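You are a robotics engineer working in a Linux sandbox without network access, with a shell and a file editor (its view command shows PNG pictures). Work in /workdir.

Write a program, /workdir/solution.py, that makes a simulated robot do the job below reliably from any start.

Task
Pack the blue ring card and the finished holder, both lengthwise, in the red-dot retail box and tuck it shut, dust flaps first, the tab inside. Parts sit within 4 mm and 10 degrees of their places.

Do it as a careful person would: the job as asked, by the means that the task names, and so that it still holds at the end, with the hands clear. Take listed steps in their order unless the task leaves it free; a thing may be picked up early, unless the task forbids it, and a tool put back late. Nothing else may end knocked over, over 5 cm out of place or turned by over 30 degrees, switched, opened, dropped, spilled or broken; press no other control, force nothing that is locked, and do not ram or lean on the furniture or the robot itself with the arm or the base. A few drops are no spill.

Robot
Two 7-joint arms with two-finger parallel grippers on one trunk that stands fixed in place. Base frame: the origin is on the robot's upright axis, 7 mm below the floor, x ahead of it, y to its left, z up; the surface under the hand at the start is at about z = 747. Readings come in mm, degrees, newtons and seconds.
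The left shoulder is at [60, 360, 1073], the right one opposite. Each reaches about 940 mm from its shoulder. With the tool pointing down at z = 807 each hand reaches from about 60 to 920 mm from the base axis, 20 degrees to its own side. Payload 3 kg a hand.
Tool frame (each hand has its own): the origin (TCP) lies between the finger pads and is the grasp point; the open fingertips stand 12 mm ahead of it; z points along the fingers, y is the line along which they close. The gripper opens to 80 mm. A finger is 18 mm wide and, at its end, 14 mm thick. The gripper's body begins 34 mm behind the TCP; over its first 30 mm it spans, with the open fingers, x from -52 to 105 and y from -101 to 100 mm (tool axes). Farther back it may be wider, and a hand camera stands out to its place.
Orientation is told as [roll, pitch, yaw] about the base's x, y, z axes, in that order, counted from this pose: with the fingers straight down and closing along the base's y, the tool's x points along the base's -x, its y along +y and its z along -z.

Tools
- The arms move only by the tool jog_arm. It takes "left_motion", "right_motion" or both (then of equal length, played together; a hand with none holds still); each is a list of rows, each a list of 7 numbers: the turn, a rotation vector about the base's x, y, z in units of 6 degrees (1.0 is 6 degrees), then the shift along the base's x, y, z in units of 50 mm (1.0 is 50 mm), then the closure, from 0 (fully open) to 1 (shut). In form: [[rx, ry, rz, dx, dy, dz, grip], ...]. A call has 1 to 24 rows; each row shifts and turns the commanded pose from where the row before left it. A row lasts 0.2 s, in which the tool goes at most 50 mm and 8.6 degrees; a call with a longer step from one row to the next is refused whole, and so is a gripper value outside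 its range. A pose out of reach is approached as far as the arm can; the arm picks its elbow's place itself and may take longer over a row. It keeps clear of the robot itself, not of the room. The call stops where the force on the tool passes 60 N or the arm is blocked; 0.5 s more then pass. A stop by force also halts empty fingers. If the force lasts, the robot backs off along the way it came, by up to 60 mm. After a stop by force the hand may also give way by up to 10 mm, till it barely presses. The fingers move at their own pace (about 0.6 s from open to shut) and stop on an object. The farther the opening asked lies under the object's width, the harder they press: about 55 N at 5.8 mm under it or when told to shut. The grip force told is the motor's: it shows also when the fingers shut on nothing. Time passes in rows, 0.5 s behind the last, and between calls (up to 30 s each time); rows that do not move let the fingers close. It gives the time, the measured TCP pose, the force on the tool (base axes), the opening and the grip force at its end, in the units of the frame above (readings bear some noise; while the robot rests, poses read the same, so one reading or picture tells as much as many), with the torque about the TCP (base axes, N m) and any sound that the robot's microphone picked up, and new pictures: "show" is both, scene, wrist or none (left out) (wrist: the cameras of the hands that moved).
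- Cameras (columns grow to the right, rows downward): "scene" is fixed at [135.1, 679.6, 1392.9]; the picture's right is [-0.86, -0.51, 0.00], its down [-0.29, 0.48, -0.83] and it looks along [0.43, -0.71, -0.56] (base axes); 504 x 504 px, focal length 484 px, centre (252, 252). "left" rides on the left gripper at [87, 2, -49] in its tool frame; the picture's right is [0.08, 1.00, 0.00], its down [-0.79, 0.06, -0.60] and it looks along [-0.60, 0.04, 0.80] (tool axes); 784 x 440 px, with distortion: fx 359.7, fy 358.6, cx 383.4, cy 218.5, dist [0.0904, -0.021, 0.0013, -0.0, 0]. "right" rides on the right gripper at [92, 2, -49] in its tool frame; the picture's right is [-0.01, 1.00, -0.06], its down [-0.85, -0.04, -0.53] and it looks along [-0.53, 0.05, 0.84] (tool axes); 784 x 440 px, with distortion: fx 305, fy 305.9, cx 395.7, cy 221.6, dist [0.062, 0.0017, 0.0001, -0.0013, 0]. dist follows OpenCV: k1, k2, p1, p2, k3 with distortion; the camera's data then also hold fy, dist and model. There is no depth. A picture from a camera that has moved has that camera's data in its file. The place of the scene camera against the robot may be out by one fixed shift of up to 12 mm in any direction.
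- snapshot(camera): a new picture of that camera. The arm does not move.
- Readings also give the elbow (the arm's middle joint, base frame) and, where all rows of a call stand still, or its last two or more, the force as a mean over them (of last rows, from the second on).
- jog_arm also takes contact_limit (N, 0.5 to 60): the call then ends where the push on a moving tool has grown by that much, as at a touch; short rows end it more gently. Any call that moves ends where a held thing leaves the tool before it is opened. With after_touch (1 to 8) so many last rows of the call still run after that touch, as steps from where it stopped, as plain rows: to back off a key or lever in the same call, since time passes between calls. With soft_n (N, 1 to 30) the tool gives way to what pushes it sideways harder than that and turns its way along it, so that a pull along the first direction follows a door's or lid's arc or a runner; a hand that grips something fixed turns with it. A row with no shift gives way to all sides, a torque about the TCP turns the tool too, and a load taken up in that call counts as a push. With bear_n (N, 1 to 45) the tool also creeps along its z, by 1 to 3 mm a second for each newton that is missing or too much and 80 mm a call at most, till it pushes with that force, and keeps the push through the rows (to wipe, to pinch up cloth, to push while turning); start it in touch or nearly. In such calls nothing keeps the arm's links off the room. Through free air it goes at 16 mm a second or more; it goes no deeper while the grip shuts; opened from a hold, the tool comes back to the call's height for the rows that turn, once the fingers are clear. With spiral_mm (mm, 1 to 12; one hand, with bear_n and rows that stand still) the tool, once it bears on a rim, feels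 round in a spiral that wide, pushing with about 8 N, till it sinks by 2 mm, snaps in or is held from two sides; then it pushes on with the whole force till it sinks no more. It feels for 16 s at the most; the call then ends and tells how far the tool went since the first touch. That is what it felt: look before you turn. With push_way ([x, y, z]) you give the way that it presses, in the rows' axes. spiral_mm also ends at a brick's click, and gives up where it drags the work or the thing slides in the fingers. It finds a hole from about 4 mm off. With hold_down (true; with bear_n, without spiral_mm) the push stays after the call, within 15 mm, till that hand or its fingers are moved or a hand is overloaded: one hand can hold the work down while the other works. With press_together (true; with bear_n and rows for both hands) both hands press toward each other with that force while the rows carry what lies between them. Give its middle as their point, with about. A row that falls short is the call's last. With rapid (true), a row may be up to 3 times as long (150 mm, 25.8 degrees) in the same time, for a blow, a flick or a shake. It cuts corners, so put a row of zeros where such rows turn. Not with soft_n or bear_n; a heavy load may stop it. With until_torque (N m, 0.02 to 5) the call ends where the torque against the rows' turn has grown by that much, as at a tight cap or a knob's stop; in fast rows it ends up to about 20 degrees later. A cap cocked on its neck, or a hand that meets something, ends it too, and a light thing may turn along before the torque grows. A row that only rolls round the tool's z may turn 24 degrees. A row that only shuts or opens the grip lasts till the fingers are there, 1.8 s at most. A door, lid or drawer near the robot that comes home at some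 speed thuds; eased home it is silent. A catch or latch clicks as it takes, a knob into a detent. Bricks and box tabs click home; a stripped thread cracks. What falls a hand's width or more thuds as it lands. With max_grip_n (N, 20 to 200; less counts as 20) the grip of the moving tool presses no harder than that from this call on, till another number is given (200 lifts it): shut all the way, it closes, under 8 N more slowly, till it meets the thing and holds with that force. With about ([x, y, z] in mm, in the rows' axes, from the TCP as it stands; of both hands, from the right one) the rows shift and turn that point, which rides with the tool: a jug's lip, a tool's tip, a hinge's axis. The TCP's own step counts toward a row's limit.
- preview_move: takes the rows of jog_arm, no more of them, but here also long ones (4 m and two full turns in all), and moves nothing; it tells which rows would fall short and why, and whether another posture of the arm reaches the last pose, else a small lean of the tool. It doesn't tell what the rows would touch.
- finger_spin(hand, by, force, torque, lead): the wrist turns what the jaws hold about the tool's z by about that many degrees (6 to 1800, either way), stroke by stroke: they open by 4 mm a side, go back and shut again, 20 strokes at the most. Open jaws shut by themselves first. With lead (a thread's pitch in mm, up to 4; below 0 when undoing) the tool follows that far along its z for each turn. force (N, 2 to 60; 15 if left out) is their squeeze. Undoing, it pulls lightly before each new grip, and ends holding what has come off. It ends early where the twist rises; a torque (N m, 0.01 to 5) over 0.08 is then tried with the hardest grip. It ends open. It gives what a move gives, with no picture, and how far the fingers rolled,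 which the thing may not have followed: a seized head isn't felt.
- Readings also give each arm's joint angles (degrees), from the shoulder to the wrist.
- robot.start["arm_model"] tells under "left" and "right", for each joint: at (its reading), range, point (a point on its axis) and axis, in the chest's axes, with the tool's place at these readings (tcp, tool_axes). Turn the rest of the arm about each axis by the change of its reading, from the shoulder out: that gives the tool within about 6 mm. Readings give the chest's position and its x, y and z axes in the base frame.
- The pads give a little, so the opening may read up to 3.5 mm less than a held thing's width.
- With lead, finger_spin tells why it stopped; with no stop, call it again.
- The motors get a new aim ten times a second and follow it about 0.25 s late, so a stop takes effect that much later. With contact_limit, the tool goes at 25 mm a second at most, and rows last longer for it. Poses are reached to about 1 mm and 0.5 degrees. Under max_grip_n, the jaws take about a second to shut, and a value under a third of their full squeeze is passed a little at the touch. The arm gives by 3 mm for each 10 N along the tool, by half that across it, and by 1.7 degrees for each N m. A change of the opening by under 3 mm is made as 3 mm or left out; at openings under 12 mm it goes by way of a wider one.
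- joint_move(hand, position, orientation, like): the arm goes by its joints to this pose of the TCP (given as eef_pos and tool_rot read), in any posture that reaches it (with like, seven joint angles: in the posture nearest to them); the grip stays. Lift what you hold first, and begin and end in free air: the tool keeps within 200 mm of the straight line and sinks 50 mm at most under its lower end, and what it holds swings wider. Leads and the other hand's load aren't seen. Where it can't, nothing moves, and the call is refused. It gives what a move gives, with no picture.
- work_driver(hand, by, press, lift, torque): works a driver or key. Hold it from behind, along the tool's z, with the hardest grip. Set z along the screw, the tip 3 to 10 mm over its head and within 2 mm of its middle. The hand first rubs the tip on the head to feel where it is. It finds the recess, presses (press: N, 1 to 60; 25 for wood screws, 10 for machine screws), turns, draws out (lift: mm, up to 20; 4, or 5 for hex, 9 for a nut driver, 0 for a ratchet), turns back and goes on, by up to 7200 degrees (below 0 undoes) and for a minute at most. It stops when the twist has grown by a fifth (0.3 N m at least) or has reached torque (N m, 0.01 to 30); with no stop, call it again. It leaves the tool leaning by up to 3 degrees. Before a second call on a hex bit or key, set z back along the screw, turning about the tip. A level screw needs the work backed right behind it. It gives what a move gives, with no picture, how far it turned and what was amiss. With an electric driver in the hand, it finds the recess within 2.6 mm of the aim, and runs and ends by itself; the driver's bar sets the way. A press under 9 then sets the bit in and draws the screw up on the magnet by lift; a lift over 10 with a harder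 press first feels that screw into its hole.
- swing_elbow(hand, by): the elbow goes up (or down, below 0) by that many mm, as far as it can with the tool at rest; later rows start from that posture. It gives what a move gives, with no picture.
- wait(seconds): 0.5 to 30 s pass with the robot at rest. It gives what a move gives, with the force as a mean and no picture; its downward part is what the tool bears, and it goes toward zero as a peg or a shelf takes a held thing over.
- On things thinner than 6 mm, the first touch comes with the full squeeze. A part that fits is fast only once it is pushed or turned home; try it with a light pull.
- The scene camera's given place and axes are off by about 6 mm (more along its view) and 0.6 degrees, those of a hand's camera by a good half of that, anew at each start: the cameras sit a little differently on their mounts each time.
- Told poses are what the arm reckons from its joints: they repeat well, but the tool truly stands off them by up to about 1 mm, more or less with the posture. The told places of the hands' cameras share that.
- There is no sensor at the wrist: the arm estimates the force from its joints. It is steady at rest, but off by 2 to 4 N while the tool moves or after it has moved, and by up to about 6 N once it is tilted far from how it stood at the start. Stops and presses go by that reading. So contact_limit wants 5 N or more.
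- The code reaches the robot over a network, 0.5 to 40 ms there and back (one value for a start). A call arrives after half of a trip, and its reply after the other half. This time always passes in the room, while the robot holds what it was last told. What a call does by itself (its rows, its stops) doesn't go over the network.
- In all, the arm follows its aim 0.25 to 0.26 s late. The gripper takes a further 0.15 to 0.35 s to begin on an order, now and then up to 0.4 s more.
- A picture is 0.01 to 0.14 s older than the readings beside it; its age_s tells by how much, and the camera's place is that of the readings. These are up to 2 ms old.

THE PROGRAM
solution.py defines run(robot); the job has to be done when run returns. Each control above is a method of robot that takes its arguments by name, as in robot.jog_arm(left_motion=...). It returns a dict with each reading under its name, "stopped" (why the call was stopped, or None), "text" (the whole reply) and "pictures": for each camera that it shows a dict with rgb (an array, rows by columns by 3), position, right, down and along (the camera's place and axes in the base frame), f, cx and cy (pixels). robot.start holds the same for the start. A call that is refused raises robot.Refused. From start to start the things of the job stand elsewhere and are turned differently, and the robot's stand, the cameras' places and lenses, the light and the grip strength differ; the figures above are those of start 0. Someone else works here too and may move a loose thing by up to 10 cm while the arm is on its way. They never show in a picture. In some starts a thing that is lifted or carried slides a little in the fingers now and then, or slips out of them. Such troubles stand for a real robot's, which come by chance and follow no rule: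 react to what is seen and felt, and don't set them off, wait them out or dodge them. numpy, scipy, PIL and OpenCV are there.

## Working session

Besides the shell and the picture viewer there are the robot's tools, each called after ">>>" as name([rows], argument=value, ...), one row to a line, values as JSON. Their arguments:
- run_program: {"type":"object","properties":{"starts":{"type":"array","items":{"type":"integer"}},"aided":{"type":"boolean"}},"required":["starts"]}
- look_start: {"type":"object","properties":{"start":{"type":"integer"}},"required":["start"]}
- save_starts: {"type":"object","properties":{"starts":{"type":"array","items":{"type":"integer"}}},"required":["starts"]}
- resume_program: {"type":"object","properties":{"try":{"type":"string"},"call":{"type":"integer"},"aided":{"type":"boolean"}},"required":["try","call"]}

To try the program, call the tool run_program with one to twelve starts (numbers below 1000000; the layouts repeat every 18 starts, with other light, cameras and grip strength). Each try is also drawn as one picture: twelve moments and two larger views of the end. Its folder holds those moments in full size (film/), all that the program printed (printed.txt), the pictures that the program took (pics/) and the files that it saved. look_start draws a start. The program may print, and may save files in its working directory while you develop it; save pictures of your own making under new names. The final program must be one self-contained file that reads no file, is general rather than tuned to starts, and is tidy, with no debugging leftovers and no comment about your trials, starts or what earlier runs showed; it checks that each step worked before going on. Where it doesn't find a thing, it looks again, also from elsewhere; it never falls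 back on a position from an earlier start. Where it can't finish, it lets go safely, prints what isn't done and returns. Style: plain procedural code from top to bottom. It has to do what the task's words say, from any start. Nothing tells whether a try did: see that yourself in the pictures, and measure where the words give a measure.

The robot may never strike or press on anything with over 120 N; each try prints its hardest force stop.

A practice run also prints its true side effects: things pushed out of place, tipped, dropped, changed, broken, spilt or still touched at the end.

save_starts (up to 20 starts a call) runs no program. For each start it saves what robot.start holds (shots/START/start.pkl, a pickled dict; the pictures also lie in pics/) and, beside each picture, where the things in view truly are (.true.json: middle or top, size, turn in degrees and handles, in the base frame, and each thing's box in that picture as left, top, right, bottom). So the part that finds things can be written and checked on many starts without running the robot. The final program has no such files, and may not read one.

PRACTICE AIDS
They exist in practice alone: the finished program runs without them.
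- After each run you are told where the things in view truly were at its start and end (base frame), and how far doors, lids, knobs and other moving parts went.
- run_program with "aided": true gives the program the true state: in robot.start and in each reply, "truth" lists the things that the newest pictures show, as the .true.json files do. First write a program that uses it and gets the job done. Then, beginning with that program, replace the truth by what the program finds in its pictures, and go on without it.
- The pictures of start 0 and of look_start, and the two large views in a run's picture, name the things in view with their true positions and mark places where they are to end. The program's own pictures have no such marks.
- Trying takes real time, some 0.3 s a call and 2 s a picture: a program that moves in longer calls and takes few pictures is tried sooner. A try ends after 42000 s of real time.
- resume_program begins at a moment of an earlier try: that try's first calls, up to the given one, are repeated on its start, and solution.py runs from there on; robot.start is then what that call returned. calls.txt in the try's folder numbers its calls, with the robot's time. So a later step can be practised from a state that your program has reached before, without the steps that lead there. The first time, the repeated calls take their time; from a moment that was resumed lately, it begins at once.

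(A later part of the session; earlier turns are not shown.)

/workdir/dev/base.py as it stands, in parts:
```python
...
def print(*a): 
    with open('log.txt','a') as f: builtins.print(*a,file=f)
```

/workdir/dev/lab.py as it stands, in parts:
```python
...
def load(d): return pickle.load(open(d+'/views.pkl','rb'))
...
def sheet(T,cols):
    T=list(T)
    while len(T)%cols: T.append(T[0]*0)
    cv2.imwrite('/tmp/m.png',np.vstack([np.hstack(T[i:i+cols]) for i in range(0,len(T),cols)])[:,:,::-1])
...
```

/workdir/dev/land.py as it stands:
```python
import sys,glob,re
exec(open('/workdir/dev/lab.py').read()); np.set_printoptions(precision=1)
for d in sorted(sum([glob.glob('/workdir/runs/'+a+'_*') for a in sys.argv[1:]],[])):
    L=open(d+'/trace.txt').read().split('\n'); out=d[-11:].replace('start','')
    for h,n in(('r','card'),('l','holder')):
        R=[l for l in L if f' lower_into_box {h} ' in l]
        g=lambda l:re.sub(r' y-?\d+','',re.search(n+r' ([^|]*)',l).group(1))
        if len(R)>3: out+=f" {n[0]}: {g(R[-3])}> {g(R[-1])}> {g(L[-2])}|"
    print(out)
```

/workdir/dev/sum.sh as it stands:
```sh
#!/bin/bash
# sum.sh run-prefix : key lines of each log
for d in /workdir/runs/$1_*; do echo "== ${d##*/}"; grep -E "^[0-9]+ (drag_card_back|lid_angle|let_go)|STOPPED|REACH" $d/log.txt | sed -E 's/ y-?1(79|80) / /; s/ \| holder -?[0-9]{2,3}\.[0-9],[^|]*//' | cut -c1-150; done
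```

>>> run_program(starts=[54,55,56,57,58,59,60,61,62,63,64,65], aided=true)

```text
start 54: the program ran to its end; ended at 399 s after 299 calls; force stops 0; side effects: none; picture: runs/047_start54/film.png
truly, at the start (base frame, mm): ring card middle [456.0, -157.0, 808.0], turned 90.0 degrees; finished holder middle [442.0, 237.0, 784.0], turned -142.0 degrees; red-dot retail box left dust flap middle [553.0, 126.0, 890.0], turned to 92.0 degrees (shut 0.0, open 90.0); red-dot retail box right dust flap middle [554.0, -35.0, 890.0], turned to 92.0 degrees (shut 0.0, open 90.0); red-dot retail box tuck tab middle [567.0, 46.0, 910.0], turned to 20.0 degrees (shut 90.0, open 22.0); red-dot retail box lid middle [567.0, 46.0, 893.0], turned to 100.0 degrees (shut 0.0, open 110.0); red-dot retail box middle [553.0, 45.0, 820.0], turned -90.0 degrees; packing pallet middle [514.0, 45.0, 772.0], turned -90.0 degrees
truly, at the end (base frame, mm): red-dot retail box right dust flap middle [553.0, -26.0, 881.0], turned to 0.9 degrees (shut 0.0, open 90.0); red-dot retail box lid middle [553.0, 45.0, 882.0], turned to -0.0 degrees (shut 0.0, open 110.0); red-dot retail box middle [552.0, 45.0, 820.0], turned -90.0 degrees; packing pallet middle [514.0, 45.0, 772.0], turned -90.0 degrees; retail box leaflet middle [845.0, 101.0, 879.0], turned -103.0 degrees
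truly, parts that move: red-dot retail box left dust flap turns from 0 (shut) to 90 (open) degrees: 92 at the start, -0 to 92 on the way, 0.9 at the end; red-dot retail box right dust flap turns from 0 (shut) to 90 (open) degrees: 92 at the start, -0 to 92 on the way, 0.9 at the end; red-dot retail box tuck tab turns from 90 (shut) to 22 (open) degrees: 20 at the start, -0 to 125 on the way, 87.9 at the end; red-dot retail box lid turns from 0 (shut) to 110 (open) degrees: 100 at the start, -0 to 175 on the way, -0 at the end
The card and the holder are packed, and the box is tucked shut.

start 55: the program ran to its end; ended at 404 s after 299 calls; force stops 0; side effects: none; picture: runs/047_start55/film.png
truly, at the start (base frame, mm): ring card middle [414.0, -111.0, 794.0], turned 85.0 degrees; finished holder middle [443.0, 254.0, 771.0], turned 19.0 degrees; red-dot retail box right dust flap middle [518.0, -5.0, 872.0], turned to 92.0 degrees (shut 0.0, open 90.0); red-dot retail box left dust flap middle [532.0, 146.0, 872.0], turned to 92.0 degrees (shut 0.0, open 90.0); red-dot retail box tuck tab middle [538.0, 69.0, 891.0], turned to 20.0 degrees (shut 90.0, open 22.0); red-dot retail box lid middle [537.0, 69.0, 875.0], turned to 100.0 degrees (shut 0.0, open 110.0); red-dot retail box middle [524.0, 70.0, 806.0], turned -95.0 degrees; green-sealed box middle [614.0, 495.0, 804.0], turned -85.0 degrees; retail box leaflet middle [806.0, 43.0, 869.0], turned -99.0 degrees; packing pallet middle [487.0, 74.0, 761.0], turned -95.0 degrees; red-sealed box middle [672.0, 498.0, 804.0], turned -85.0 degrees; blue-sealed box middle [729.0, 506.0, 804.0], turned -85.0 degrees; ribbed foam stand middle [701.0, 503.0, 753.0], turned -85.0 degrees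; orange-sealed box middle [787.0, 509.0, 804.0], turned -85.0 degrees
truly, at the end (base frame, mm): red-dot retail box right dust flap middle [518.0, 3.0, 863.0], turned to 0.9 degrees (shut 0.0, open 90.0); red-dot retail box lid middle [524.0, 71.0, 865.0], turned to -0.0 degrees (shut 0.0, open 110.0); red-dot retail box middle [524.0, 71.0, 806.0], turned -95.0 degrees; packing pallet middle [487.0, 74.0, 761.0], turned -95.0 degrees; retail box leaflet middle [806.0, 43.0, 869.0], turned -99.0 degrees
truly, parts that move: red-dot retail box right dust flap turns from 0 (shut) to 90 (open) degrees: 92 at the start, -0 to 92 on the way, 0.9 at the end; red-dot retail box left dust flap turns from 0 (shut) to 90 (open) degrees: 92 at the start, -0 to 92 on the way, 0.9 at the end; red-dot retail box tuck tab turns from 90 (shut) to 22 (open) degrees: 20 at the start, -0 to 117.6 on the way, 87.8 at the end; red-dot retail box lid turns from 0 (shut) to 110 (open) degrees: 100 at the start, -0 to 175 on the way, -0 at the end
The card and the holder are packed, and the box is tucked shut.

start 56: the program ran to its end; ended at 397 s after 299 calls; force stops 0; side effects: none; picture: runs/047_start56/film.png
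truly, at the start (base frame, mm): ring card middle [427.0, -253.0, 811.0], turned 88.0 degrees; finished holder middle [419.0, 149.0, 786.0], turned 7.0 degrees; red-dot retail box tuck tab middle [548.0, -52.0, 915.0], turned to 20.0 degrees (shut 90.0, open 22.0); red-dot retail box lid middle [547.0, -52.0, 897.0], turned to 100.0 degrees (shut 0.0, open 110.0); red-sealed box middle [718.0, 424.0, 816.0], turned -108.0 degrees; green-sealed box middle [663.0, 443.0, 816.0], turned -108.0 degrees; blue-sealed box middle [774.0, 408.0, 816.0], turned -108.0 degrees; red-dot retail box middle [534.0, -52.0, 823.0], turned -92.0 degrees; orange-sealed box middle [828.0, 389.0, 816.0], turned -108.0 degrees; ribbed foam stand middle [746.0, 417.0, 766.0], turned -108.0 degrees; packing pallet middle [494.0, -51.0, 775.0], turned -92.0 degrees; retail box leaflet middle [829.0, -66.0, 881.0], turned -101.0 degrees
truly, at the end (base frame, mm): red-dot retail box right dust flap middle [531.0, -125.0, 885.0], turned to 0.9 degrees (shut 0.0, open 90.0); red-dot retail box lid middle [534.0, -52.0, 886.0], turned to -0.0 degrees (shut 0.0, open 110.0); red-dot retail box tuck tab middle [522.0, -52.0, 880.0], turned to 88.1 degrees (shut 90.0, open 22.0); red-dot retail box middle [533.0, -52.0, 823.0], turned -92.0 degrees; packing pallet middle [494.0, -51.0, 775.0], turned -92.0 degrees; retail box leaflet middle [829.0, -66.0, 881.0], turned -101.0 degrees
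truly, parts that move: red-dot retail box tuck tab turns from 90 (shut) to 22 (open) degrees: 20 at the start, -0 to 125 on the way, 88.1 at the end; red-dot retail box lid turns from 0 (shut) to 110 (open) degrees: 100 at the start, -0 to 175 on the way, -0 at the end; red-dot retail box left dust flap turns from 0 (shut) to 90 (open) degrees: 92 at the start, -0 to 92 on the way, 0.9 at the end; red-dot retail box right dust flap turns from 0 (shut) to 90 (open) degrees: 92 at the start, -0 to 92 on the way, 0.9 at the end; export carton right bottom flap turns from 90 (shut) to 0 (open) degrees: -0 at the start, -0 to -0 on the way, -0 at the end
The card and the holder are packed, and the box is tucked shut.

start 57: the program ran to its end; ended at 406 s after 300 calls; force stops 0; side effects: none; picture: runs/047_start57/film.png
truly, at the start (base frame, mm): ring card middle [398.0, -226.0, 799.0], turned 93.0 degrees; finished holder middle [365.0, 147.0, 776.0], turned 170.0 degrees; red-dot retail box left dust flap middle [481.0, 50.0, 878.0], turned to 92.0 degrees (shut 0.0, open 90.0); red-dot retail box tuck tab middle [498.0, -27.0, 898.0], turned to 20.0 degrees (shut 90.0, open 22.0); red-dot retail box right dust flap middle [488.0, -106.0, 878.0], turned to 92.0 degrees (shut 0.0, open 90.0); red-dot retail box lid middle [497.0, -27.0, 881.0], turned to 100.0 degrees (shut 0.0, open 110.0); red-dot retail box middle [484.0, -28.0, 811.0], turned -87.0 degrees; retail box leaflet middle [736.0, -140.0, 873.0], turned -85.0 degrees; green-sealed box middle [624.0, 380.0, 808.0], turned -47.0 degrees; packing pallet middle [447.0, -30.0, 765.0], turned -87.0 degrees; red-sealed box middle [668.0, 418.0, 808.0], turned -47.0 degrees
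truly, at the end (base frame, mm): red-dot retail box lid middle [484.0, -28.0, 871.0], turned to -0.0 degrees (shut 0.0, open 110.0); red-dot retail box middle [484.0, -28.0, 811.0], turned -87.0 degrees; retail box leaflet middle [736.0, -140.0, 873.0], turned -85.0 degrees; packing pallet middle [447.0, -30.0, 765.0], turned -87.0 degrees
truly, parts that move: red-dot retail box left dust flap turns from 0 (shut) to 90 (open) degrees: 92 at the start, -0 to 92 on the way, 0.8 at the end; red-dot retail box tuck tab turns from 90 (shut) to 22 (open) degrees: 20 at the start, -0 to 115.3 on the way, 87.8 at the end; red-dot retail box right dust flap turns from 0 (shut) to 90 (open) degrees: 92 at the start, -0 to 92 on the way, 0.8 at the end; red-dot retail box lid turns from 0 (shut) to 110 (open) degrees: 100 at the start, -0 to 175 on the way, -0 at the end; export carton right bottom flap turns from 90 (shut) to 0 (open) degrees: -0 at the start, -0 to -0 on the way, -0 at the end
The card and the holder are packed, and the box is tucked shut.

start 58: the program ran to its end; ended at 402 s after 300 calls; force stops 0; side effects: none; picture: runs/047_start58/film.png
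truly, at the start (base frame, mm): ring card middle [454.0, -299.0, 809.0], turned 85.0 degrees; finished holder middle [478.0, 83.0, 784.0], turned 171.0 degrees; red-dot retail box left dust flap middle [580.0, -26.0, 891.0], turned to 92.0 degrees (shut 0.0, open 90.0); red-dot retail box tuck tab middle [586.0, -108.0, 912.0], turned to 20.0 degrees (shut 90.0, open 22.0); red-dot retail box right dust flap middle [564.0, -187.0, 891.0], turned to 92.0 degrees (shut 0.0, open 90.0); red-dot retail box lid middle [585.0, -108.0, 894.0], turned to 100.0 degrees (shut 0.0, open 110.0); red-dot retail box middle [572.0, -107.0, 821.0], turned -95.0 degrees; packing pallet middle [532.0, -103.0, 773.0], turned -95.0 degrees
truly, at the end (base frame, mm): red-dot retail box right dust flap middle [564.0, -179.0, 882.0], turned to 0.9 degrees (shut 0.0, open 90.0); red-dot retail box lid middle [572.0, -107.0, 884.0], turned to -0.0 degrees (shut 0.0, open 110.0); red-dot retail box tuck tab middle [560.0, -106.0, 877.0], turned to 87.8 degrees (shut 90.0, open 22.0); red-dot retail box middle [571.0, -107.0, 821.0], turned -95.0 degrees; packing pallet middle [532.0, -103.0, 773.0], turned -95.0 degrees; retail box leaflet middle [857.0, -105.0, 880.0], turned -107.0 degrees
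truly, parts that move: red-dot retail box left dust flap turns from 0 (shut) to 90 (open) degrees: 92 at the start, -0 to 92 on the way, 0.9 at the end; red-dot retail box tuck tab turns from 90 (shut) to 22 (open) degrees: 20 at the start, 2.9 to 125 on the way, 87.8 at the end; red-dot retail box right dust flap turns from 0 (shut) to 90 (open) degrees: 92 at the start, -0 to 92 on the way, 0.9 at the end; red-dot retail box lid turns from 0 (shut) to 110 (open) degrees: 100 at the start, -0 to 175 on the way, -0 at the end
The card and the holder are packed, and the box is tucked shut.

start 59: the program ran to its end; ended at 396 s after 299 calls; force stops 0; side effects: none; picture: runs/047_start59/film.png
truly, at the start (base frame, mm): ring card middle [400.0, -262.0, 805.0], turned 90.0 degrees; finished holder middle [404.0, 107.0, 782.0], turned 6.0 degrees; red-dot retail box right dust flap middle [494.0, -145.0, 884.0], turned to 92.0 degrees (shut 0.0, open 90.0); red-dot retail box tuck tab middle [507.0, -68.0, 903.0], turned to 20.0 degrees (shut 90.0, open 22.0); blue-sealed box middle [689.0, 352.0, 814.0], turned -95.0 degrees; red-dot retail box lid middle [506.0, -68.0, 887.0], turned to 100.0 degrees (shut 0.0, open 110.0); red-sealed box middle [631.0, 355.0, 814.0], turned -95.0 degrees; orange-sealed box middle [747.0, 345.0, 814.0], turned -95.0 degrees; green-sealed box middle [573.0, 362.0, 814.0], turned -95.0 degrees; red-dot retail box left dust flap middle [493.0, 9.0, 884.0], turned to 92.0 degrees (shut 0.0, open 90.0); ribbed foam stand middle [660.0, 354.0, 764.0], turned -95.0 degrees; red-dot retail box middle [493.0, -68.0, 817.0], turned -90.0 degrees; packing pallet middle [455.0, -68.0, 771.0], turned -90.0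 degrees
truly, at the end (base frame, mm): red-dot retail box right dust flap middle [493.0, -137.0, 875.0], turned to 0.9 degrees (shut 0.0, open 90.0); red-dot retail box lid middle [493.0, -68.0, 877.0], turned to -0.0 degrees (shut 0.0, open 110.0); red-dot retail box tuck tab middle [482.0, -68.0, 870.0], turned to 87.8 degrees (shut 90.0, open 22.0); red-dot retail box middle [492.0, -68.0, 817.0], turned -90.0 degrees; packing pallet middle [455.0, -68.0, 771.0], turned -90.0 degrees; retail box leaflet middle [754.0, -126.0, 879.0], turned -82.0 degrees
truly, parts that move: red-dot retail box right dust flap turns from 0 (shut) to 90 (open) degrees: 92 at the start, 0.3 to 92 on the way, 0.9 at the end; red-dot retail box tuck tab turns from 90 (shut) to 22 (open) degrees: 20 at the start, -0 to 111.5 on the way, 87.8 at the end; red-dot retail box lid turns from 0 (shut) to 110 (open) degrees: 100 at the start, -0 to 175 on the way, -0 at the end; red-dot retail box left dust flap turns from 0 (shut) to 90 (open) degrees: 92 at the start, -0 to 92 on the way, 0.9 at the end; export carton right bottom flap turns from 90 (shut) to 0 (open) degrees: -0 at the start, -0 to -0 on the way, -0 at the end; export carton back bottom flap turns from 90 (shut) to 0 (open) degrees: 0 at the start, 0 to 0 on the way, 0 at the end
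The card and the holder are packed, and the box is tucked shut.

start 60: the program ran to its end; ended at 439 s after 342 calls; force stops 0; side effects: none; picture: runs/047_start60/film.png
truly, at the start (base frame, mm): ring card middle [489.0, -219.0, 799.0], turned 94.0 degrees; finished holder middle [481.0, 159.0, 775.0], turned -25.0 degrees; red-dot retail box left dust flap middle [568.0, 58.0, 878.0], turned to 92.0 degrees (shut 0.0, open 90.0); red-dot retail box tuck tab middle [586.0, -19.0, 897.0], turned to 20.0 degrees (shut 90.0, open 22.0); red-dot retail box lid middle [585.0, -19.0, 881.0], turned to 100.0 degrees (shut 0.0, open 110.0); red-dot retail box right dust flap middle [577.0, -97.0, 878.0], turned to 92.0 degrees (shut 0.0, open 90.0); red-dot retail box middle [572.0, -20.0, 811.0], turned -86.0 degrees; packing pallet middle [534.0, -22.0, 765.0], turned -86.0 degrees; green-sealed box middle [622.0, 416.0, 807.0], turned -97.0 degrees; red-sealed box middle [680.0, 407.0, 807.0], turned -97.0 degrees; blue-sealed box middle [738.0, 402.0, 807.0], turned -97.0 degrees; retail box leaflet middle [864.0, 37.0, 873.0], turned -92.0 degrees; orange-sealed box middle [795.0, 393.0, 807.0], turned -97.0 degrees; ribbed foam stand middle [709.0, 406.0, 757.0], turned -97.0 degrees
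truly, at the end (base frame, mm): red-dot retail box lid middle [572.0, -20.0, 871.0], turned to -0.0 degrees (shut 0.0, open 110.0); red-dot retail box middle [571.0, -20.0, 811.0], turned -86.0 degrees; packing pallet middle [534.0, -22.0, 765.0], turned -86.0 degrees; retail box leaflet middle [864.0, 37.0, 873.0], turned -92.0 degrees
truly, parts that move: red-dot retail box left dust flap turns from 0 (shut) to 90 (open) degrees: 92 at the start, -0 to 92 on the way, 0.8 at the end; red-dot retail box tuck tab turns from 90 (shut) to 22 (open) degrees: 20 at the start, -0 to 116 on the way, 87.8 at the end; red-dot retail box lid turns from 0 (shut) to 110 (open) degrees: 100 at the start, -0 to 175 on the way, -0 at the end; red-dot retail box right dust flap turns from 0 (shut) to 90 (open) degrees: 92 at the start, -0 to 92 on the way, 0.8 at the end
Looking again: stopped in row 5 (right hand): the held thing left the tool; the commanded pose is now the measured one.
The card and the holder are packed, and the box is tucked shut.

start 61: the program ran to its end; ended at 395 s after 299 calls; force stops 0; side effects: none; picture: runs/047_start61/film.png
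truly, at the start (base frame, mm): ring card middle [440.0, -191.0, 792.0], turned 89.0 degrees; finished holder middle [450.0, 192.0, 771.0], turned -91.0 degrees; red-dot retail box right dust flap middle [538.0, -77.0, 871.0], turned to 92.0 degrees (shut 0.0, open 90.0); red-dot retail box left dust flap middle [542.0, 78.0, 871.0], turned to 92.0 degrees (shut 0.0, open 90.0); red-dot retail box tuck tab middle [553.0, 0.0, 891.0], turned to 20.0 degrees (shut 90.0, open 22.0); red-dot retail box lid middle [553.0, 0.0, 874.0], turned to 100.0 degrees (shut 0.0, open 110.0); red-dot retail box middle [540.0, 0.0, 804.0], turned -91.0 degrees; green-sealed box middle [653.0, 463.0, 801.0], turned -79.0 degrees; packing pallet middle [502.0, 1.0, 758.0], turned -91.0 degrees
truly, at the end (base frame, mm): red-dot retail box lid middle [539.0, -1.0, 864.0], turned to -0.0 degrees (shut 0.0, open 110.0); red-dot retail box middle [539.0, -1.0, 804.0], turned -91.0 degrees; packing pallet middle [502.0, 1.0, 758.0], turned -91.0 degrees; retail box leaflet middle [826.0, 68.0, 866.0], turned -84.0 degrees
truly, parts that move: red-dot retail box right dust flap turns from 0 (shut) to 90 (open) degrees: 92 at the start, -0 to 92 on the way, 0.9 at the end; red-dot retail box left dust flap turns from 0 (shut) to 90 (open) degrees: 92 at the start, -0 to 92 on the way, 0.9 at the end; red-dot retail box tuck tab turns from 90 (shut) to 22 (open) degrees: 20 at the start, -0 to 115.7 on the way, 87.8 at the end; red-dot retail box lid turns from 0 (shut) to 110 (open) degrees: 100 at the start, -0 to 175 on the way, -0 at the end
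The card and the holder are packed, and the box is tucked shut.

start 62: the program ran to its end; ended at 400 s after 299 calls; force stops 0; side effects: none; picture: runs/047_start62/film.png
truly, at the start (base frame, mm): ring card middle [485.0, -307.0, 793.0], turned 84.0 degrees; finished holder middle [524.0, 84.0, 768.0], turned -1.0 degrees; red-dot retail box right dust flap middle [597.0, -195.0, 876.0], turned to 92.0 degrees (shut 0.0, open 90.0); red-dot retail box left dust flap middle [613.0, -33.0, 876.0], turned to 92.0 degrees (shut 0.0, open 90.0); red-dot retail box tuck tab middle [619.0, -115.0, 897.0], turned to 20.0 degrees (shut 90.0, open 22.0); red-dot retail box lid middle [618.0, -115.0, 879.0], turned to 100.0 degrees (shut 0.0, open 110.0); red-dot retail box middle [604.0, -114.0, 805.0], turned -96.0 degrees; retail box leaflet middle [844.0, -183.0, 864.0], turned -97.0 degrees; packing pallet middle [565.0, -110.0, 757.0], turned -96.0 degrees; green-sealed box middle [699.0, 314.0, 798.0], turned -101.0 degrees; red-sealed box middle [756.0, 302.0, 798.0], turned -101.0 degrees; blue-sealed box middle [813.0, 293.0, 798.0], turned -101.0 degrees; ribbed foam stand middle [785.0, 298.0, 748.0], turned -101.0 degrees; orange-sealed box middle [870.0, 280.0, 798.0], turned -101.0 degrees
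truly, at the end (base frame, mm): red-dot retail box right dust flap middle [597.0, -186.0, 867.0], turned to 0.8 degrees (shut 0.0, open 90.0); red-dot retail box lid middle [604.0, -114.0, 868.0], turned to -0.0 degrees (shut 0.0, open 110.0); red-dot retail box middle [604.0, -114.0, 805.0], turned -96.0 degrees; retail box leaflet middle [844.0, -183.0, 864.0], turned -97.0 degrees; packing pallet middle [565.0, -110.0, 757.0], turned -96.0 degrees
truly, parts that move: red-dot retail box right dust flap turns from 0 (shut) to 90 (open) degrees: 92 at the start, -0 to 92 on the way, 0.8 at the end; red-dot retail box left dust flap turns from 0 (shut) to 90 (open) degrees: 92 at the start, -0 to 92 on the way, 0.8 at the end; red-dot retail box tuck tab turns from 90 (shut) to 22 (open) degrees: 20 at the start, -0 to 118.8 on the way, 88.1 at the end; red-dot retail box lid turns from 0 (shut) to 110 (open) degrees: 100 at the start, -0 to 175 on the way, -0 at the end
The card and the holder are packed, and the box is tucked shut.

start 63: the program ran to its end; ended at 234 s after 204 calls; force stops 0; side effects: none; picture: runs/047_start63/film.png
truly, at the start (base frame, mm): ring card middle [415.0, -178.0, 794.0], turned 88.0 degrees; finished holder middle [438.0, 194.0, 773.0], turned -90.0 degrees; red-dot retail box left dust flap middle [533.0, 83.0, 873.0], turned to 92.0 degrees (shut 0.0, open 90.0); red-dot retail box right dust flap middle [534.0, -71.0, 873.0], turned to 92.0 degrees (shut 0.0, open 90.0); red-dot retail box tuck tab middle [547.0, 6.0, 892.0], turned to 20.0 degrees (shut 90.0, open 22.0); red-dot retail box lid middle [546.0, 6.0, 875.0], turned to 100.0 degrees (shut 0.0, open 110.0); green-sealed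 box middle [634.0, 381.0, 803.0], turned -37.0 degrees; red-dot retail box middle [533.0, 6.0, 806.0], turned -90.0 degrees; red-sealed box middle [671.0, 426.0, 803.0], turned -37.0 degrees; retail box leaflet middle [832.0, -35.0, 868.0], turned -83.0 degrees; packing pallet middle [496.0, 6.0, 760.0], turned -90.0 degrees; blue-sealed box middle [704.0, 473.0, 803.0], turned -37.0 degrees; ribbed foam stand middle [687.0, 450.0, 753.0], turned -37.0 degrees
truly, at the end (base frame, mm): ring card middle [415.0, -178.0, 794.0], turned 88.0 degrees; finished holder middle [438.0, 194.0, 773.0], turned -90.0 degrees; red-dot retail box right dust flap middle [533.0, -72.0, 873.0], turned to 91.8 degrees (shut 0.0, open 90.0); red-dot retail box tuck tab middle [563.0, 6.0, 884.0], turned to 11.2 degrees (shut 90.0, open 22.0); red-dot retail box lid middle [551.0, 6.0, 872.0], turned to 138.8 degrees (shut 0.0, open 110.0); red-dot retail box middle [532.0, 6.0, 806.0], turned -90.0 degrees; red-dot retail box left dust flap middle [533.0, 83.0, 873.0], turned to 91.8 degrees (shut 0.0, open 90.0); packing pallet middle [496.0, 6.0, 760.0], turned -90.0 degrees; green-sealed box middle [634.0, 381.0, 803.0], turned -37.0 degrees; red-sealed box middle [671.0, 426.0, 803.0], turned -37.0 degrees; retail box leaflet middle [832.0, -35.0, 868.0], turned -83.0 degrees; blue-sealed box middle [704.0, 473.0, 803.0], turned -37.0 degrees
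truly, parts that move: red-dot retail box left dust flap turns from 0 (shut) to 90 (open) degrees: 92 at the start, 91.8 to 92 on the way, 91.8 at the end; red-dot retail box right dust flap turns from 0 (shut) to 90 (open) degrees: 92 at the start, 91.8 to 92 on the way, 91.8 at the end; red-dot retail box tuck tab turns from 90 (shut) to 22 (open) degrees: 20 at the start, -0 to 20 on the way, 11.2 at the end; red-dot retail box lid turns from 0 (shut) to 110 (open) degrees: 100 at the start, 100 to 175 on the way, 138.8 at the end
Stopped: the ring card was not found standing. Not done: pack the ring card, pack the holder, fold the dust flaps, tuck the box shut.

start 64: the program ran to its end; ended at 394 s after 299 calls; force stops 0; side effects: none; picture: runs/047_start64/film.png
truly, at the start (base frame, mm): ring card middle [444.0, -207.0, 807.0], turned 93.0 degrees; finished holder middle [432.0, 168.0, 784.0], turned -15.0 degrees; red-dot retail box right dust flap middle [536.0, -83.0, 889.0], turned to 92.0 degrees (shut 0.0, open 90.0); red-dot retail box left dust flap middle [529.0, 77.0, 889.0], turned to 92.0 degrees (shut 0.0, open 90.0); red-dot retail box tuck tab middle [546.0, -2.0, 909.0], turned to 20.0 degrees (shut 90.0, open 22.0); red-dot retail box lid middle [545.0, -3.0, 892.0], turned to 100.0 degrees (shut 0.0, open 110.0); red-dot retail box middle [532.0, -3.0, 820.0], turned -87.0 degrees; green-sealed box middle [619.0, 508.0, 814.0], turned -99.0 degrees; packing pallet middle [493.0, -5.0, 772.0], turned -87.0 degrees; retail box leaflet middle [800.0, 32.0, 880.0], turned -77.0 degrees; red-sealed box middle [676.0, 496.0, 814.0], turned -99.0 degrees; blue-sealed box middle [733.0, 489.0, 814.0], turned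 -99.0 degrees
truly, at the end (base frame, mm): red-dot retail box right dust flap middle [535.0, -74.0, 880.0], turned to 0.9 degrees (shut 0.0, open 90.0); red-dot retail box lid middle [532.0, -3.0, 881.0], turned to -0.0 degrees (shut 0.0, open 110.0); red-dot retail box middle [531.0, -3.0, 820.0], turned -87.0 degrees; packing pallet middle [493.0, -5.0, 772.0], turned -87.0 degrees; retail box leaflet middle [800.0, 32.0, 880.0], turned -77.0 degrees
truly, parts that move: red-dot retail box right dust flap turns from 0 (shut) to 90 (open) degrees: 92 at the start, -0 to 92 on the way, 0.9 at the end; red-dot retail box left dust flap turns from 0 (shut) to 90 (open) degrees: 92 at the start, -0 to 92 on the way, 0.9 at the end; red-dot retail box tuck tab turns from 90 (shut) to 22 (open) degrees: 20 at the start, -0 to 115.4 on the way, 87.9 at the end; red-dot retail box lid turns from 0 (shut) to 110 (open) degrees: 100 at the start, -0 to 175 on the way, -0 at the end
The card and the holder are packed, and the box is tucked shut.

start 65: the program ran to its end; ended at 409 s after 300 calls; force stops 0; side effects: none; picture: runs/047_start65/film.png
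truly, at the start (base frame, mm): ring card middle [492.0, -160.0, 807.0], turned 91.0 degrees; finished holder middle [475.0, 210.0, 785.0], turned 36.0 degrees; red-dot retail box left dust flap middle [583.0, 108.0, 885.0], turned to 92.0 degrees (shut 0.0, open 90.0); green-sealed box middle [650.0, 449.0, 816.0], turned -98.0 degrees; red-sealed box middle [706.0, 440.0, 816.0], turned -98.0 degrees; red-dot retail box right dust flap middle [585.0, -44.0, 885.0], turned to 92.0 degrees (shut 0.0, open 90.0); red-dot retail box tuck tab middle [597.0, 32.0, 904.0], turned to 20.0 degrees (shut 90.0, open 22.0); blue-sealed box middle [764.0, 434.0, 816.0], turned -98.0 degrees; red-dot retail box lid middle [596.0, 32.0, 888.0], turned to 100.0 degrees (shut 0.0, open 110.0); ribbed foam stand middle [735.0, 438.0, 766.0], turned -98.0 degrees; orange-sealed box middle [821.0, 424.0, 816.0], turned -98.0 degrees; red-dot retail box middle [583.0, 32.0, 819.0], turned -89.0 degrees; packing pallet middle [546.0, 32.0, 774.0], turned -89.0 degrees
truly, at the end (base frame, mm): red-dot retail box lid middle [583.0, 33.0, 878.0], turned to -0.0 degrees (shut 0.0, open 110.0); red-dot retail box middle [583.0, 33.0, 819.0], turned -89.0 degrees; packing pallet middle [546.0, 32.0, 774.0], turned -89.0 degrees; retail box leaflet middle [875.0, 31.0, 882.0], turned -80.0 degrees
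truly, parts that move: red-dot retail box left dust flap turns from 0 (shut) to 90 (open) degrees: 92 at the start, -0 to 92 on the way, 0.8 at the end; red-dot retail box right dust flap turns from 0 (shut) to 90 (open) degrees: 92 at the start, -0 to 92 on the way, 0.8 at the end; red-dot retail box tuck tab turns from 90 (shut) to 22 (open) degrees: 20 at the start, -0 to 114 on the way, 87.7 at the end; red-dot retail box lid turns from 0 (shut) to 110 (open) degrees: 100 at the start, -0 to 175 on the way, -0 at the end
The card and the holder are packed, and the box is tucked shut.
```

```bash
cd /workdir && python dev/land.py 047 | cut -c1-220; dev/sum.sh 047 | grep -v -E "lid_angle|let_go" | cut -c1-220 | head -60
```

```text
047_54 c: 7.0,-0.0,45 t0 h1 > 6.0,1.0,-9 t0 h1 > 7.0,1.0,-9 t0 h1 | h: -1.0,2.0,55 t90 h9 > -1.0,2.0,-33 t91 h8 > 0.0,2.0,-33 t90 h8 |
047_55 c: 6.1,-0.5,43 t0 h-0 > 7.3,-3.4,-9 t0 h-0 > 7.3,-3.4,-9 t0 h-0 | h: -1.2,1.9,54 t90 h9 > -2.3,2.8,-32 t91 h8 > 0.8,2.1,-32 t85 h8 |
047_56 c: 7.1,-1.8,46 t0 h0 > 7.1,-2.8,-9 t0 h0 > 8.1,-2.7,-9 t0 h0 | h: -1.0,-0.0,53 t90 h20 > -0.9,-2.0,-34 t91 h8 > -0.9,-2.0,-34 t90 h8 |
047_57 c: 6.0,-1.2,46 t0 h1 > 6.0,-1.2,-9 t0 h-1 > 5.9,-1.3,-9 t0 h-1 | h: -2.0,1.1,55 t90 h10 > -1.9,2.1,-32 t91 h7 > -0.9,3.0,-32 t90 h7 |
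047_58 c: 6.1,-0.5,47 t0 h1 > 6.1,-0.5,-9 t0 h0 > 7.1,-0.4,-9 t0 h0 | h: -1.0,-0.1,56 t90 h12 > -2.1,0.8,-34 t91 h8 > -2.2,1.8,-34 t90 h8 |
047_59 c: 6.0,0.0,46 t0 h-0 > 6.0,-1.0,-9 t0 h-0 > 8.0,-1.0,-9 t0 h-0 | h: -1.0,0.0,67 t90 h11 > -1.0,0.0,-32 t91 h7 > -1.0,0.0,-32 t90 h7 |
047_60 c: 5.0,-0.3,46 t0 h0 > 5.9,-2.3,-9 t0 h0 > 7.9,-1.5,-9 t0 h0 | h: -1.9,1.1,54 t90 h11 > -1.9,1.1,-33 t91 h8 > -0.9,1.1,-33 t90 h8 |
047_61 c: 6.0,0.2,46 t0 h0 > 6.1,-1.8,-9 t0 h-1 > 8.0,-0.8,-9 t0 h-1 | h: -1.0,-0.0,54 t90 h11 > -2.0,-0.1,-32 t91 h7 > -2.0,1.0,-32 t90 h7 |
047_62 c: 7.2,-1.3,46 t0 h0 > 7.2,-1.3,-9 t0 h0 > 8.2,-1.2,-9 t0 h0 | h: -0.2,2.0,56 t90 h11 > -0.2,2.0,-33 t91 h7 > -0.2,2.0,-33 t90 h7 |
047_63
047_64 c: 7.9,-1.4,45 t0 h1 > 7.9,-2.4,-10 t0 h-0 > 7.9,-1.4,-10 t0 h-0 | h: -1.0,0.1,55 t90 h11 > -1.0,-0.9,-33 t91 h8 > 0.0,0.0,-33 t90 h8 |
047_65 c: 7.0,-0.1,45 t0 h1 > 6.0,-1.1,-9 t1 h-0 > 6.0,-1.1,-9 t0 h-0 | h: -1.0,1.0,53 t90 h12 > -1.0,-1.0,-32 t91 h7 > -1.0,-1.0,-32 t90 h7 |
== 047_start54
== 047_start55
== 047_start56
== 047_start57
== 047_start58
== 047_start59
== 047_start60
STOPPED 137 stopped in row 5 (right hand): the held thing left the tool; the commanded pose is now the measured one
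== 047_start61
== 047_start62
REACH 226 ['fold_flap'] ['row 3 (row 3: the arm is stretched; short by 4.0 mm and 0.0 degrees)']
== 047_start63
== 047_start64
== 047_start65
```

```bash
cd /workdir; cut -c1-150 runs/047_start63/log.txt | head -70; cat > /tmp/v.py <<'EOF'
exec(open('/workdir/dev/lab.py').read())
L=load(f'/workdir/runs/047_start63')
print([(v['tag'],v['call']) for v in L])
V=[v for v in L if v['tag'] in('find_part','measure_standing')]
sheet([v['rgb'] for v in V[:6]],2)
EOF
python /tmp/v.py
```

```text
34 calibrate - box t0 | card -118.0,-184.0,-12 t0 y178 h-0 | holder -95.0,188.0,-33 t90 y0 h0 | L92 R92 lid 100 tab 20
68 calibrate - box t0 | card -118.0,-184.0,-12 t0 y178 h-0 | holder -95.0,188.0,-33 t90 y0 h0 | L92 R92 lid 100 tab 20
  88 find_box BOX 0.68 [-0.9  0.8  0.1] [0.  0.  0.3] s-0.1 0.7s
  88 find_box PALLET 0.85 [ -37.6    0.2 -116.9] [0.  0.  0.2] s-0.4 0.8s
  98 measure_box<bend_lid_back BOX 0.83 [-1.2  0.4 -0.6] [0.  0.  0.3] s-0.4 0.3s
  98 tilt_about_hinge<bend_lid_back TAB_INSIDE 0.40 [10.2  0.5  0.2] [-0.  78.8  0.3] s-0.4 0.0s
  110 measure_box<bend_lid_back BOX 0.80 [-1.1  0.1  0. ] [0.  0.  0.2] s-0.4 0.3s
  110 tilt_about_hinge<bend_lid_back TAB_INSIDE 0.98 [11.2  0.1  1.5] [ 0.  46.3  0.2] s-0.4 0.0s
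110 bend_lid_back  box t0 | card -117.0,-184.0,-12 t0 y178 h-0 | holder -94.0,188.0,-33 t90 y0 h0 | L92 R92 lid 139 tab 11
  119 fit_standing<find_part CARD 0.46 [-119.2 -183.   -27.4] [-1.   0.  -1.2] s-0.4 0.3s
  119 fit_standing<find_part CARD 0.46 [-119.1 -183.1  -27.4] [  1.   -0.  178.8] s-0.4 0.3s
  119 fit_standing<find_part CARD 0.39 [-120.5 -213.8  -27.4] [-0.3  0.   0.5] s-0.4 0.3s
  119 fit_standing<find_part CARD 0.39 [-120.5 -213.7  -27.3] [   0.4   -0.  -179.5] s-0.4 0.3s
  119 fit_standing<find_part CARD 0.23 [-120.7 -153.   -26.6] [ 2.4 -0.  -0.4] s-0.4 0.3s
  119 fit_standing<find_part CARD 0.22 [-120.4 -153.   -27.4] [ -3.1   0.  179.8] s-0.4 0.3s
  119 fit_standing<find_part CARD 0.25 [-120.  -249.9  -27.4] [-3.5  0.  -0.3] s-0.4 0.3s
  119 fit_standing<find_part CARD 0.26 [-119.4 -252.1  -27. ] [   1.4   -0.  -178.5] s-0.4 0.3s
  128 fit_standing<measure_standing CARD 0.56 [-118.3 -183.5  -25. ] [ -0.2  -0.  178.4] s-0.4 0.3s
  128 fit_standing<measure_standing CARD 0.57 [-118.4 -183.6  -25. ] [ 0.2  0.  -1.6] s-0.4 0.3s
  137 fit_standing<measure_standing CARD 0.38 [-118.1 -204.6  -23.4] [-1.5 -0.  -1.2] s-0.4 0.3s
  137 fit_standing<measure_standing CARD 0.39 [-119.2 -222.   -25.6] [ -3.   -0.1 178.1] s-0.4 0.2s
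  146 fit_standing<find_part CARD 0.48 [-119.1 -184.   -24.2] [ 0.2  0.  -1.9] s-0.4 0.2s
  146 fit_standing<find_part CARD 0.48 [-118.9 -183.9  -24.8] [ -0.4  -0.  178.2] s-0.4 0.2s
  146 fit_standing<find_part CARD 0.22 [-119.5 -150.5  -26.8] [-3.5  0.1 -3.7] s-0.4 0.2s
  146 fit_standing<find_part CARD 0.22 [-119.6 -150.2  -26.7] [  3.4  -0.1 176.3] s-0.4 0.3s
  146 fit_standing<find_part CARD 0.16 [  95.6 -187.6  -19.4] [ 3.4 -0.3 11.3] s-0.4 0.3s
  146 fit_standing<find_part CARD 0.15 [  97.1 -187.7  -20.8] [  -3.5    0.3 -168.6] s-0.4 0.3s
  146 fit_standing<find_part CARD 0.31 [-121.5 -213.6  -27.3] [ 2.3  0.  -1.9] s-0.4 0.2s
  146 fit_standing<find_part CARD 0.33 [-122.  -213.5  -27.2] [  0.1   0.  177.9] s-0.4 0.2s
  155 fit_standing<measure_standing CARD 0.53 [-117.9 -183.4  -23.6] [ -0.5   0.  178.6] s-0.4 0.3s
  155 fit_standing<measure_standing CARD 0.53 [-118.  -183.6  -22.7] [ 0.5 -0.  -1.5] s-0.4 0.3s
  164 fit_standing<find_part CARD 0.83 [-117.4 -184.   -23.5] [ 2.  -0.  -1.5] s-0.4 0.3s
  164 fit_standing<find_part CARD 0.83 [-117.4 -184.1  -23.3] [ -1.9   0.  178.5] s-0.4 0.3s
  164 fit_standing<find_part CARD 0.67 [-117.4 -197.7  -19.6] [ 3.2 -0.  -1.2] s-0.4 0.3s
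  164 fit_standing<find_part CARD 0.67 [-117.3 -197.7  -19.8] [ -3.5   0.  178.8] s-0.4 0.3s
  164 fit_standing<find_part CARD 0.65 [-116.4 -151.7  -19.5] [-3.5  0.  -1.4] s-0.4 0.3s
  164 fit_standing<find_part CARD 0.65 [-116.4 -151.7  -19.5] [  3.5  -0.  178.4] s-0.4 0.3s
  164 fit_standing<find_part CARD 0.45 [-118.3 -244.9  -20.5] [ 0.8  0.  -0.6] s-0.4 0.3s
  164 fit_standing<find_part CARD 0.44 [-118.5 -244.7  -20.6] [ -0.6  -0.  179.6] s-0.4 0.3s
  173 fit_standing<measure_standing CARD 0.56 [-118.4 -183.6  -25. ] [ 0.3 -0.  -1.6] s-0.4 0.3s
  173 fit_standing<measure_standing CARD 0.56 [-118.4 -183.6  -25. ] [ -0.3   0.  178.4] s-0.4 0.3s
  182 fit_standing<measure_standing CARD 0.50 [-118.1 -185.5  -22.9] [ -2.2  -0.  178.4] s-0.4 0.2s
  182 fit_standing<measure_standing CARD 0.51 [-118.1 -185.5  -22.9] [ 2.3  0.  -1.6] s-0.4 0.3s
  191 fit_standing<find_part CARD 0.54 [-118.1 -182.1  -27.3] [-2.7  0.  -1.3] s-0.4 0.2s
  191 fit_standing<find_part CARD 0.54 [-118.1 -181.5  -26.3] [  3.2  -0.  178.7] s-0.4 0.2s
  191 fit_standing<find_part CARD 0.33 [-118.1 -172.5  -27.2] [-3.5 -0.  -2.2] s-0.4 0.3s
  191 fit_standing<find_part CARD 0.33 [-118.1 -172.5  -27.4] [  3.5   0.  177.8] s-0.4 0.3s
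  191 fit_standing<find_part CARD 0.32 [-118.3 -218.4  -26.8] [ 3.3 -0.  -1.4] s-0.4 0.3s
  191 fit_standing<find_part CARD 0.33 [-118.6 -221.2  -23.4] [ -2.7   0.  178.8] s-0.4 0.2s
  191 fit_standing<find_part CARD 0.20 [-117.6 -125.3  -27.4] [ 3.5 -0.1  0.7] s-0.4 0.3s
  191 fit_standing<find_part CARD 0.19 [-117.9 -125.6  -27.4] [  -3.5    0.1 -179.4] s-0.4 0.3s
  200 fit_standing<measure_standing CARD 0.55 [-118.3 -183.4  -25.3] [ -0.3  -0.  178.4] s-0.4 0.3s
  200 fit_standing<measure_standing CARD 0.55 [-118.3 -183.4  -25.3] [ 0.3  0.  -1.7] s-0.4 0.3s
204 let_go - box t0 | card -117.0,-184.0,-12 t0 y178 h-0 | holder -94.0,188.0,-33 t90 y0 h0 | L92 R92 lid 139 tab 11
[('find_box', 73), ('find_box', 76), ('find_box', 79), ('find_box', 82), ('find_box', 85), ('find_box', 88), ('measure_box', 92), ('measure_box', 95), ('measure_box', 98), ('measure_box', 104), ('measure_box', 107), ('measure_box', 110), ('find_part', 113), ('find_part', 116), ('find_part', 119), ('measure_standing', 122), ('measure_standing', 125), ('measure_standing', 128), ('measure_standing', 131), ('measure_standing', 134), ('measure_standing', 137), ('find_part', 140), ('find_part', 143), ('find_part', 146), ('measure_standing', 149), ('measure_standing', 152), ('measure_standing', 155), ('find_part', 158), ('find_part', 161), ('find_part', 164), ('measure_standing', 167), ('measure_standing', 170), ('measure_standing', 173), ('measure_standing', 176), ('measure_standing', 179), ('measure_standing', 182), ('find_part', 185), ('find_part', 188), ('find_part', 191), ('measure_standing', 194), ('measure_standing', 197), ('measure_standing', 200)]
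```

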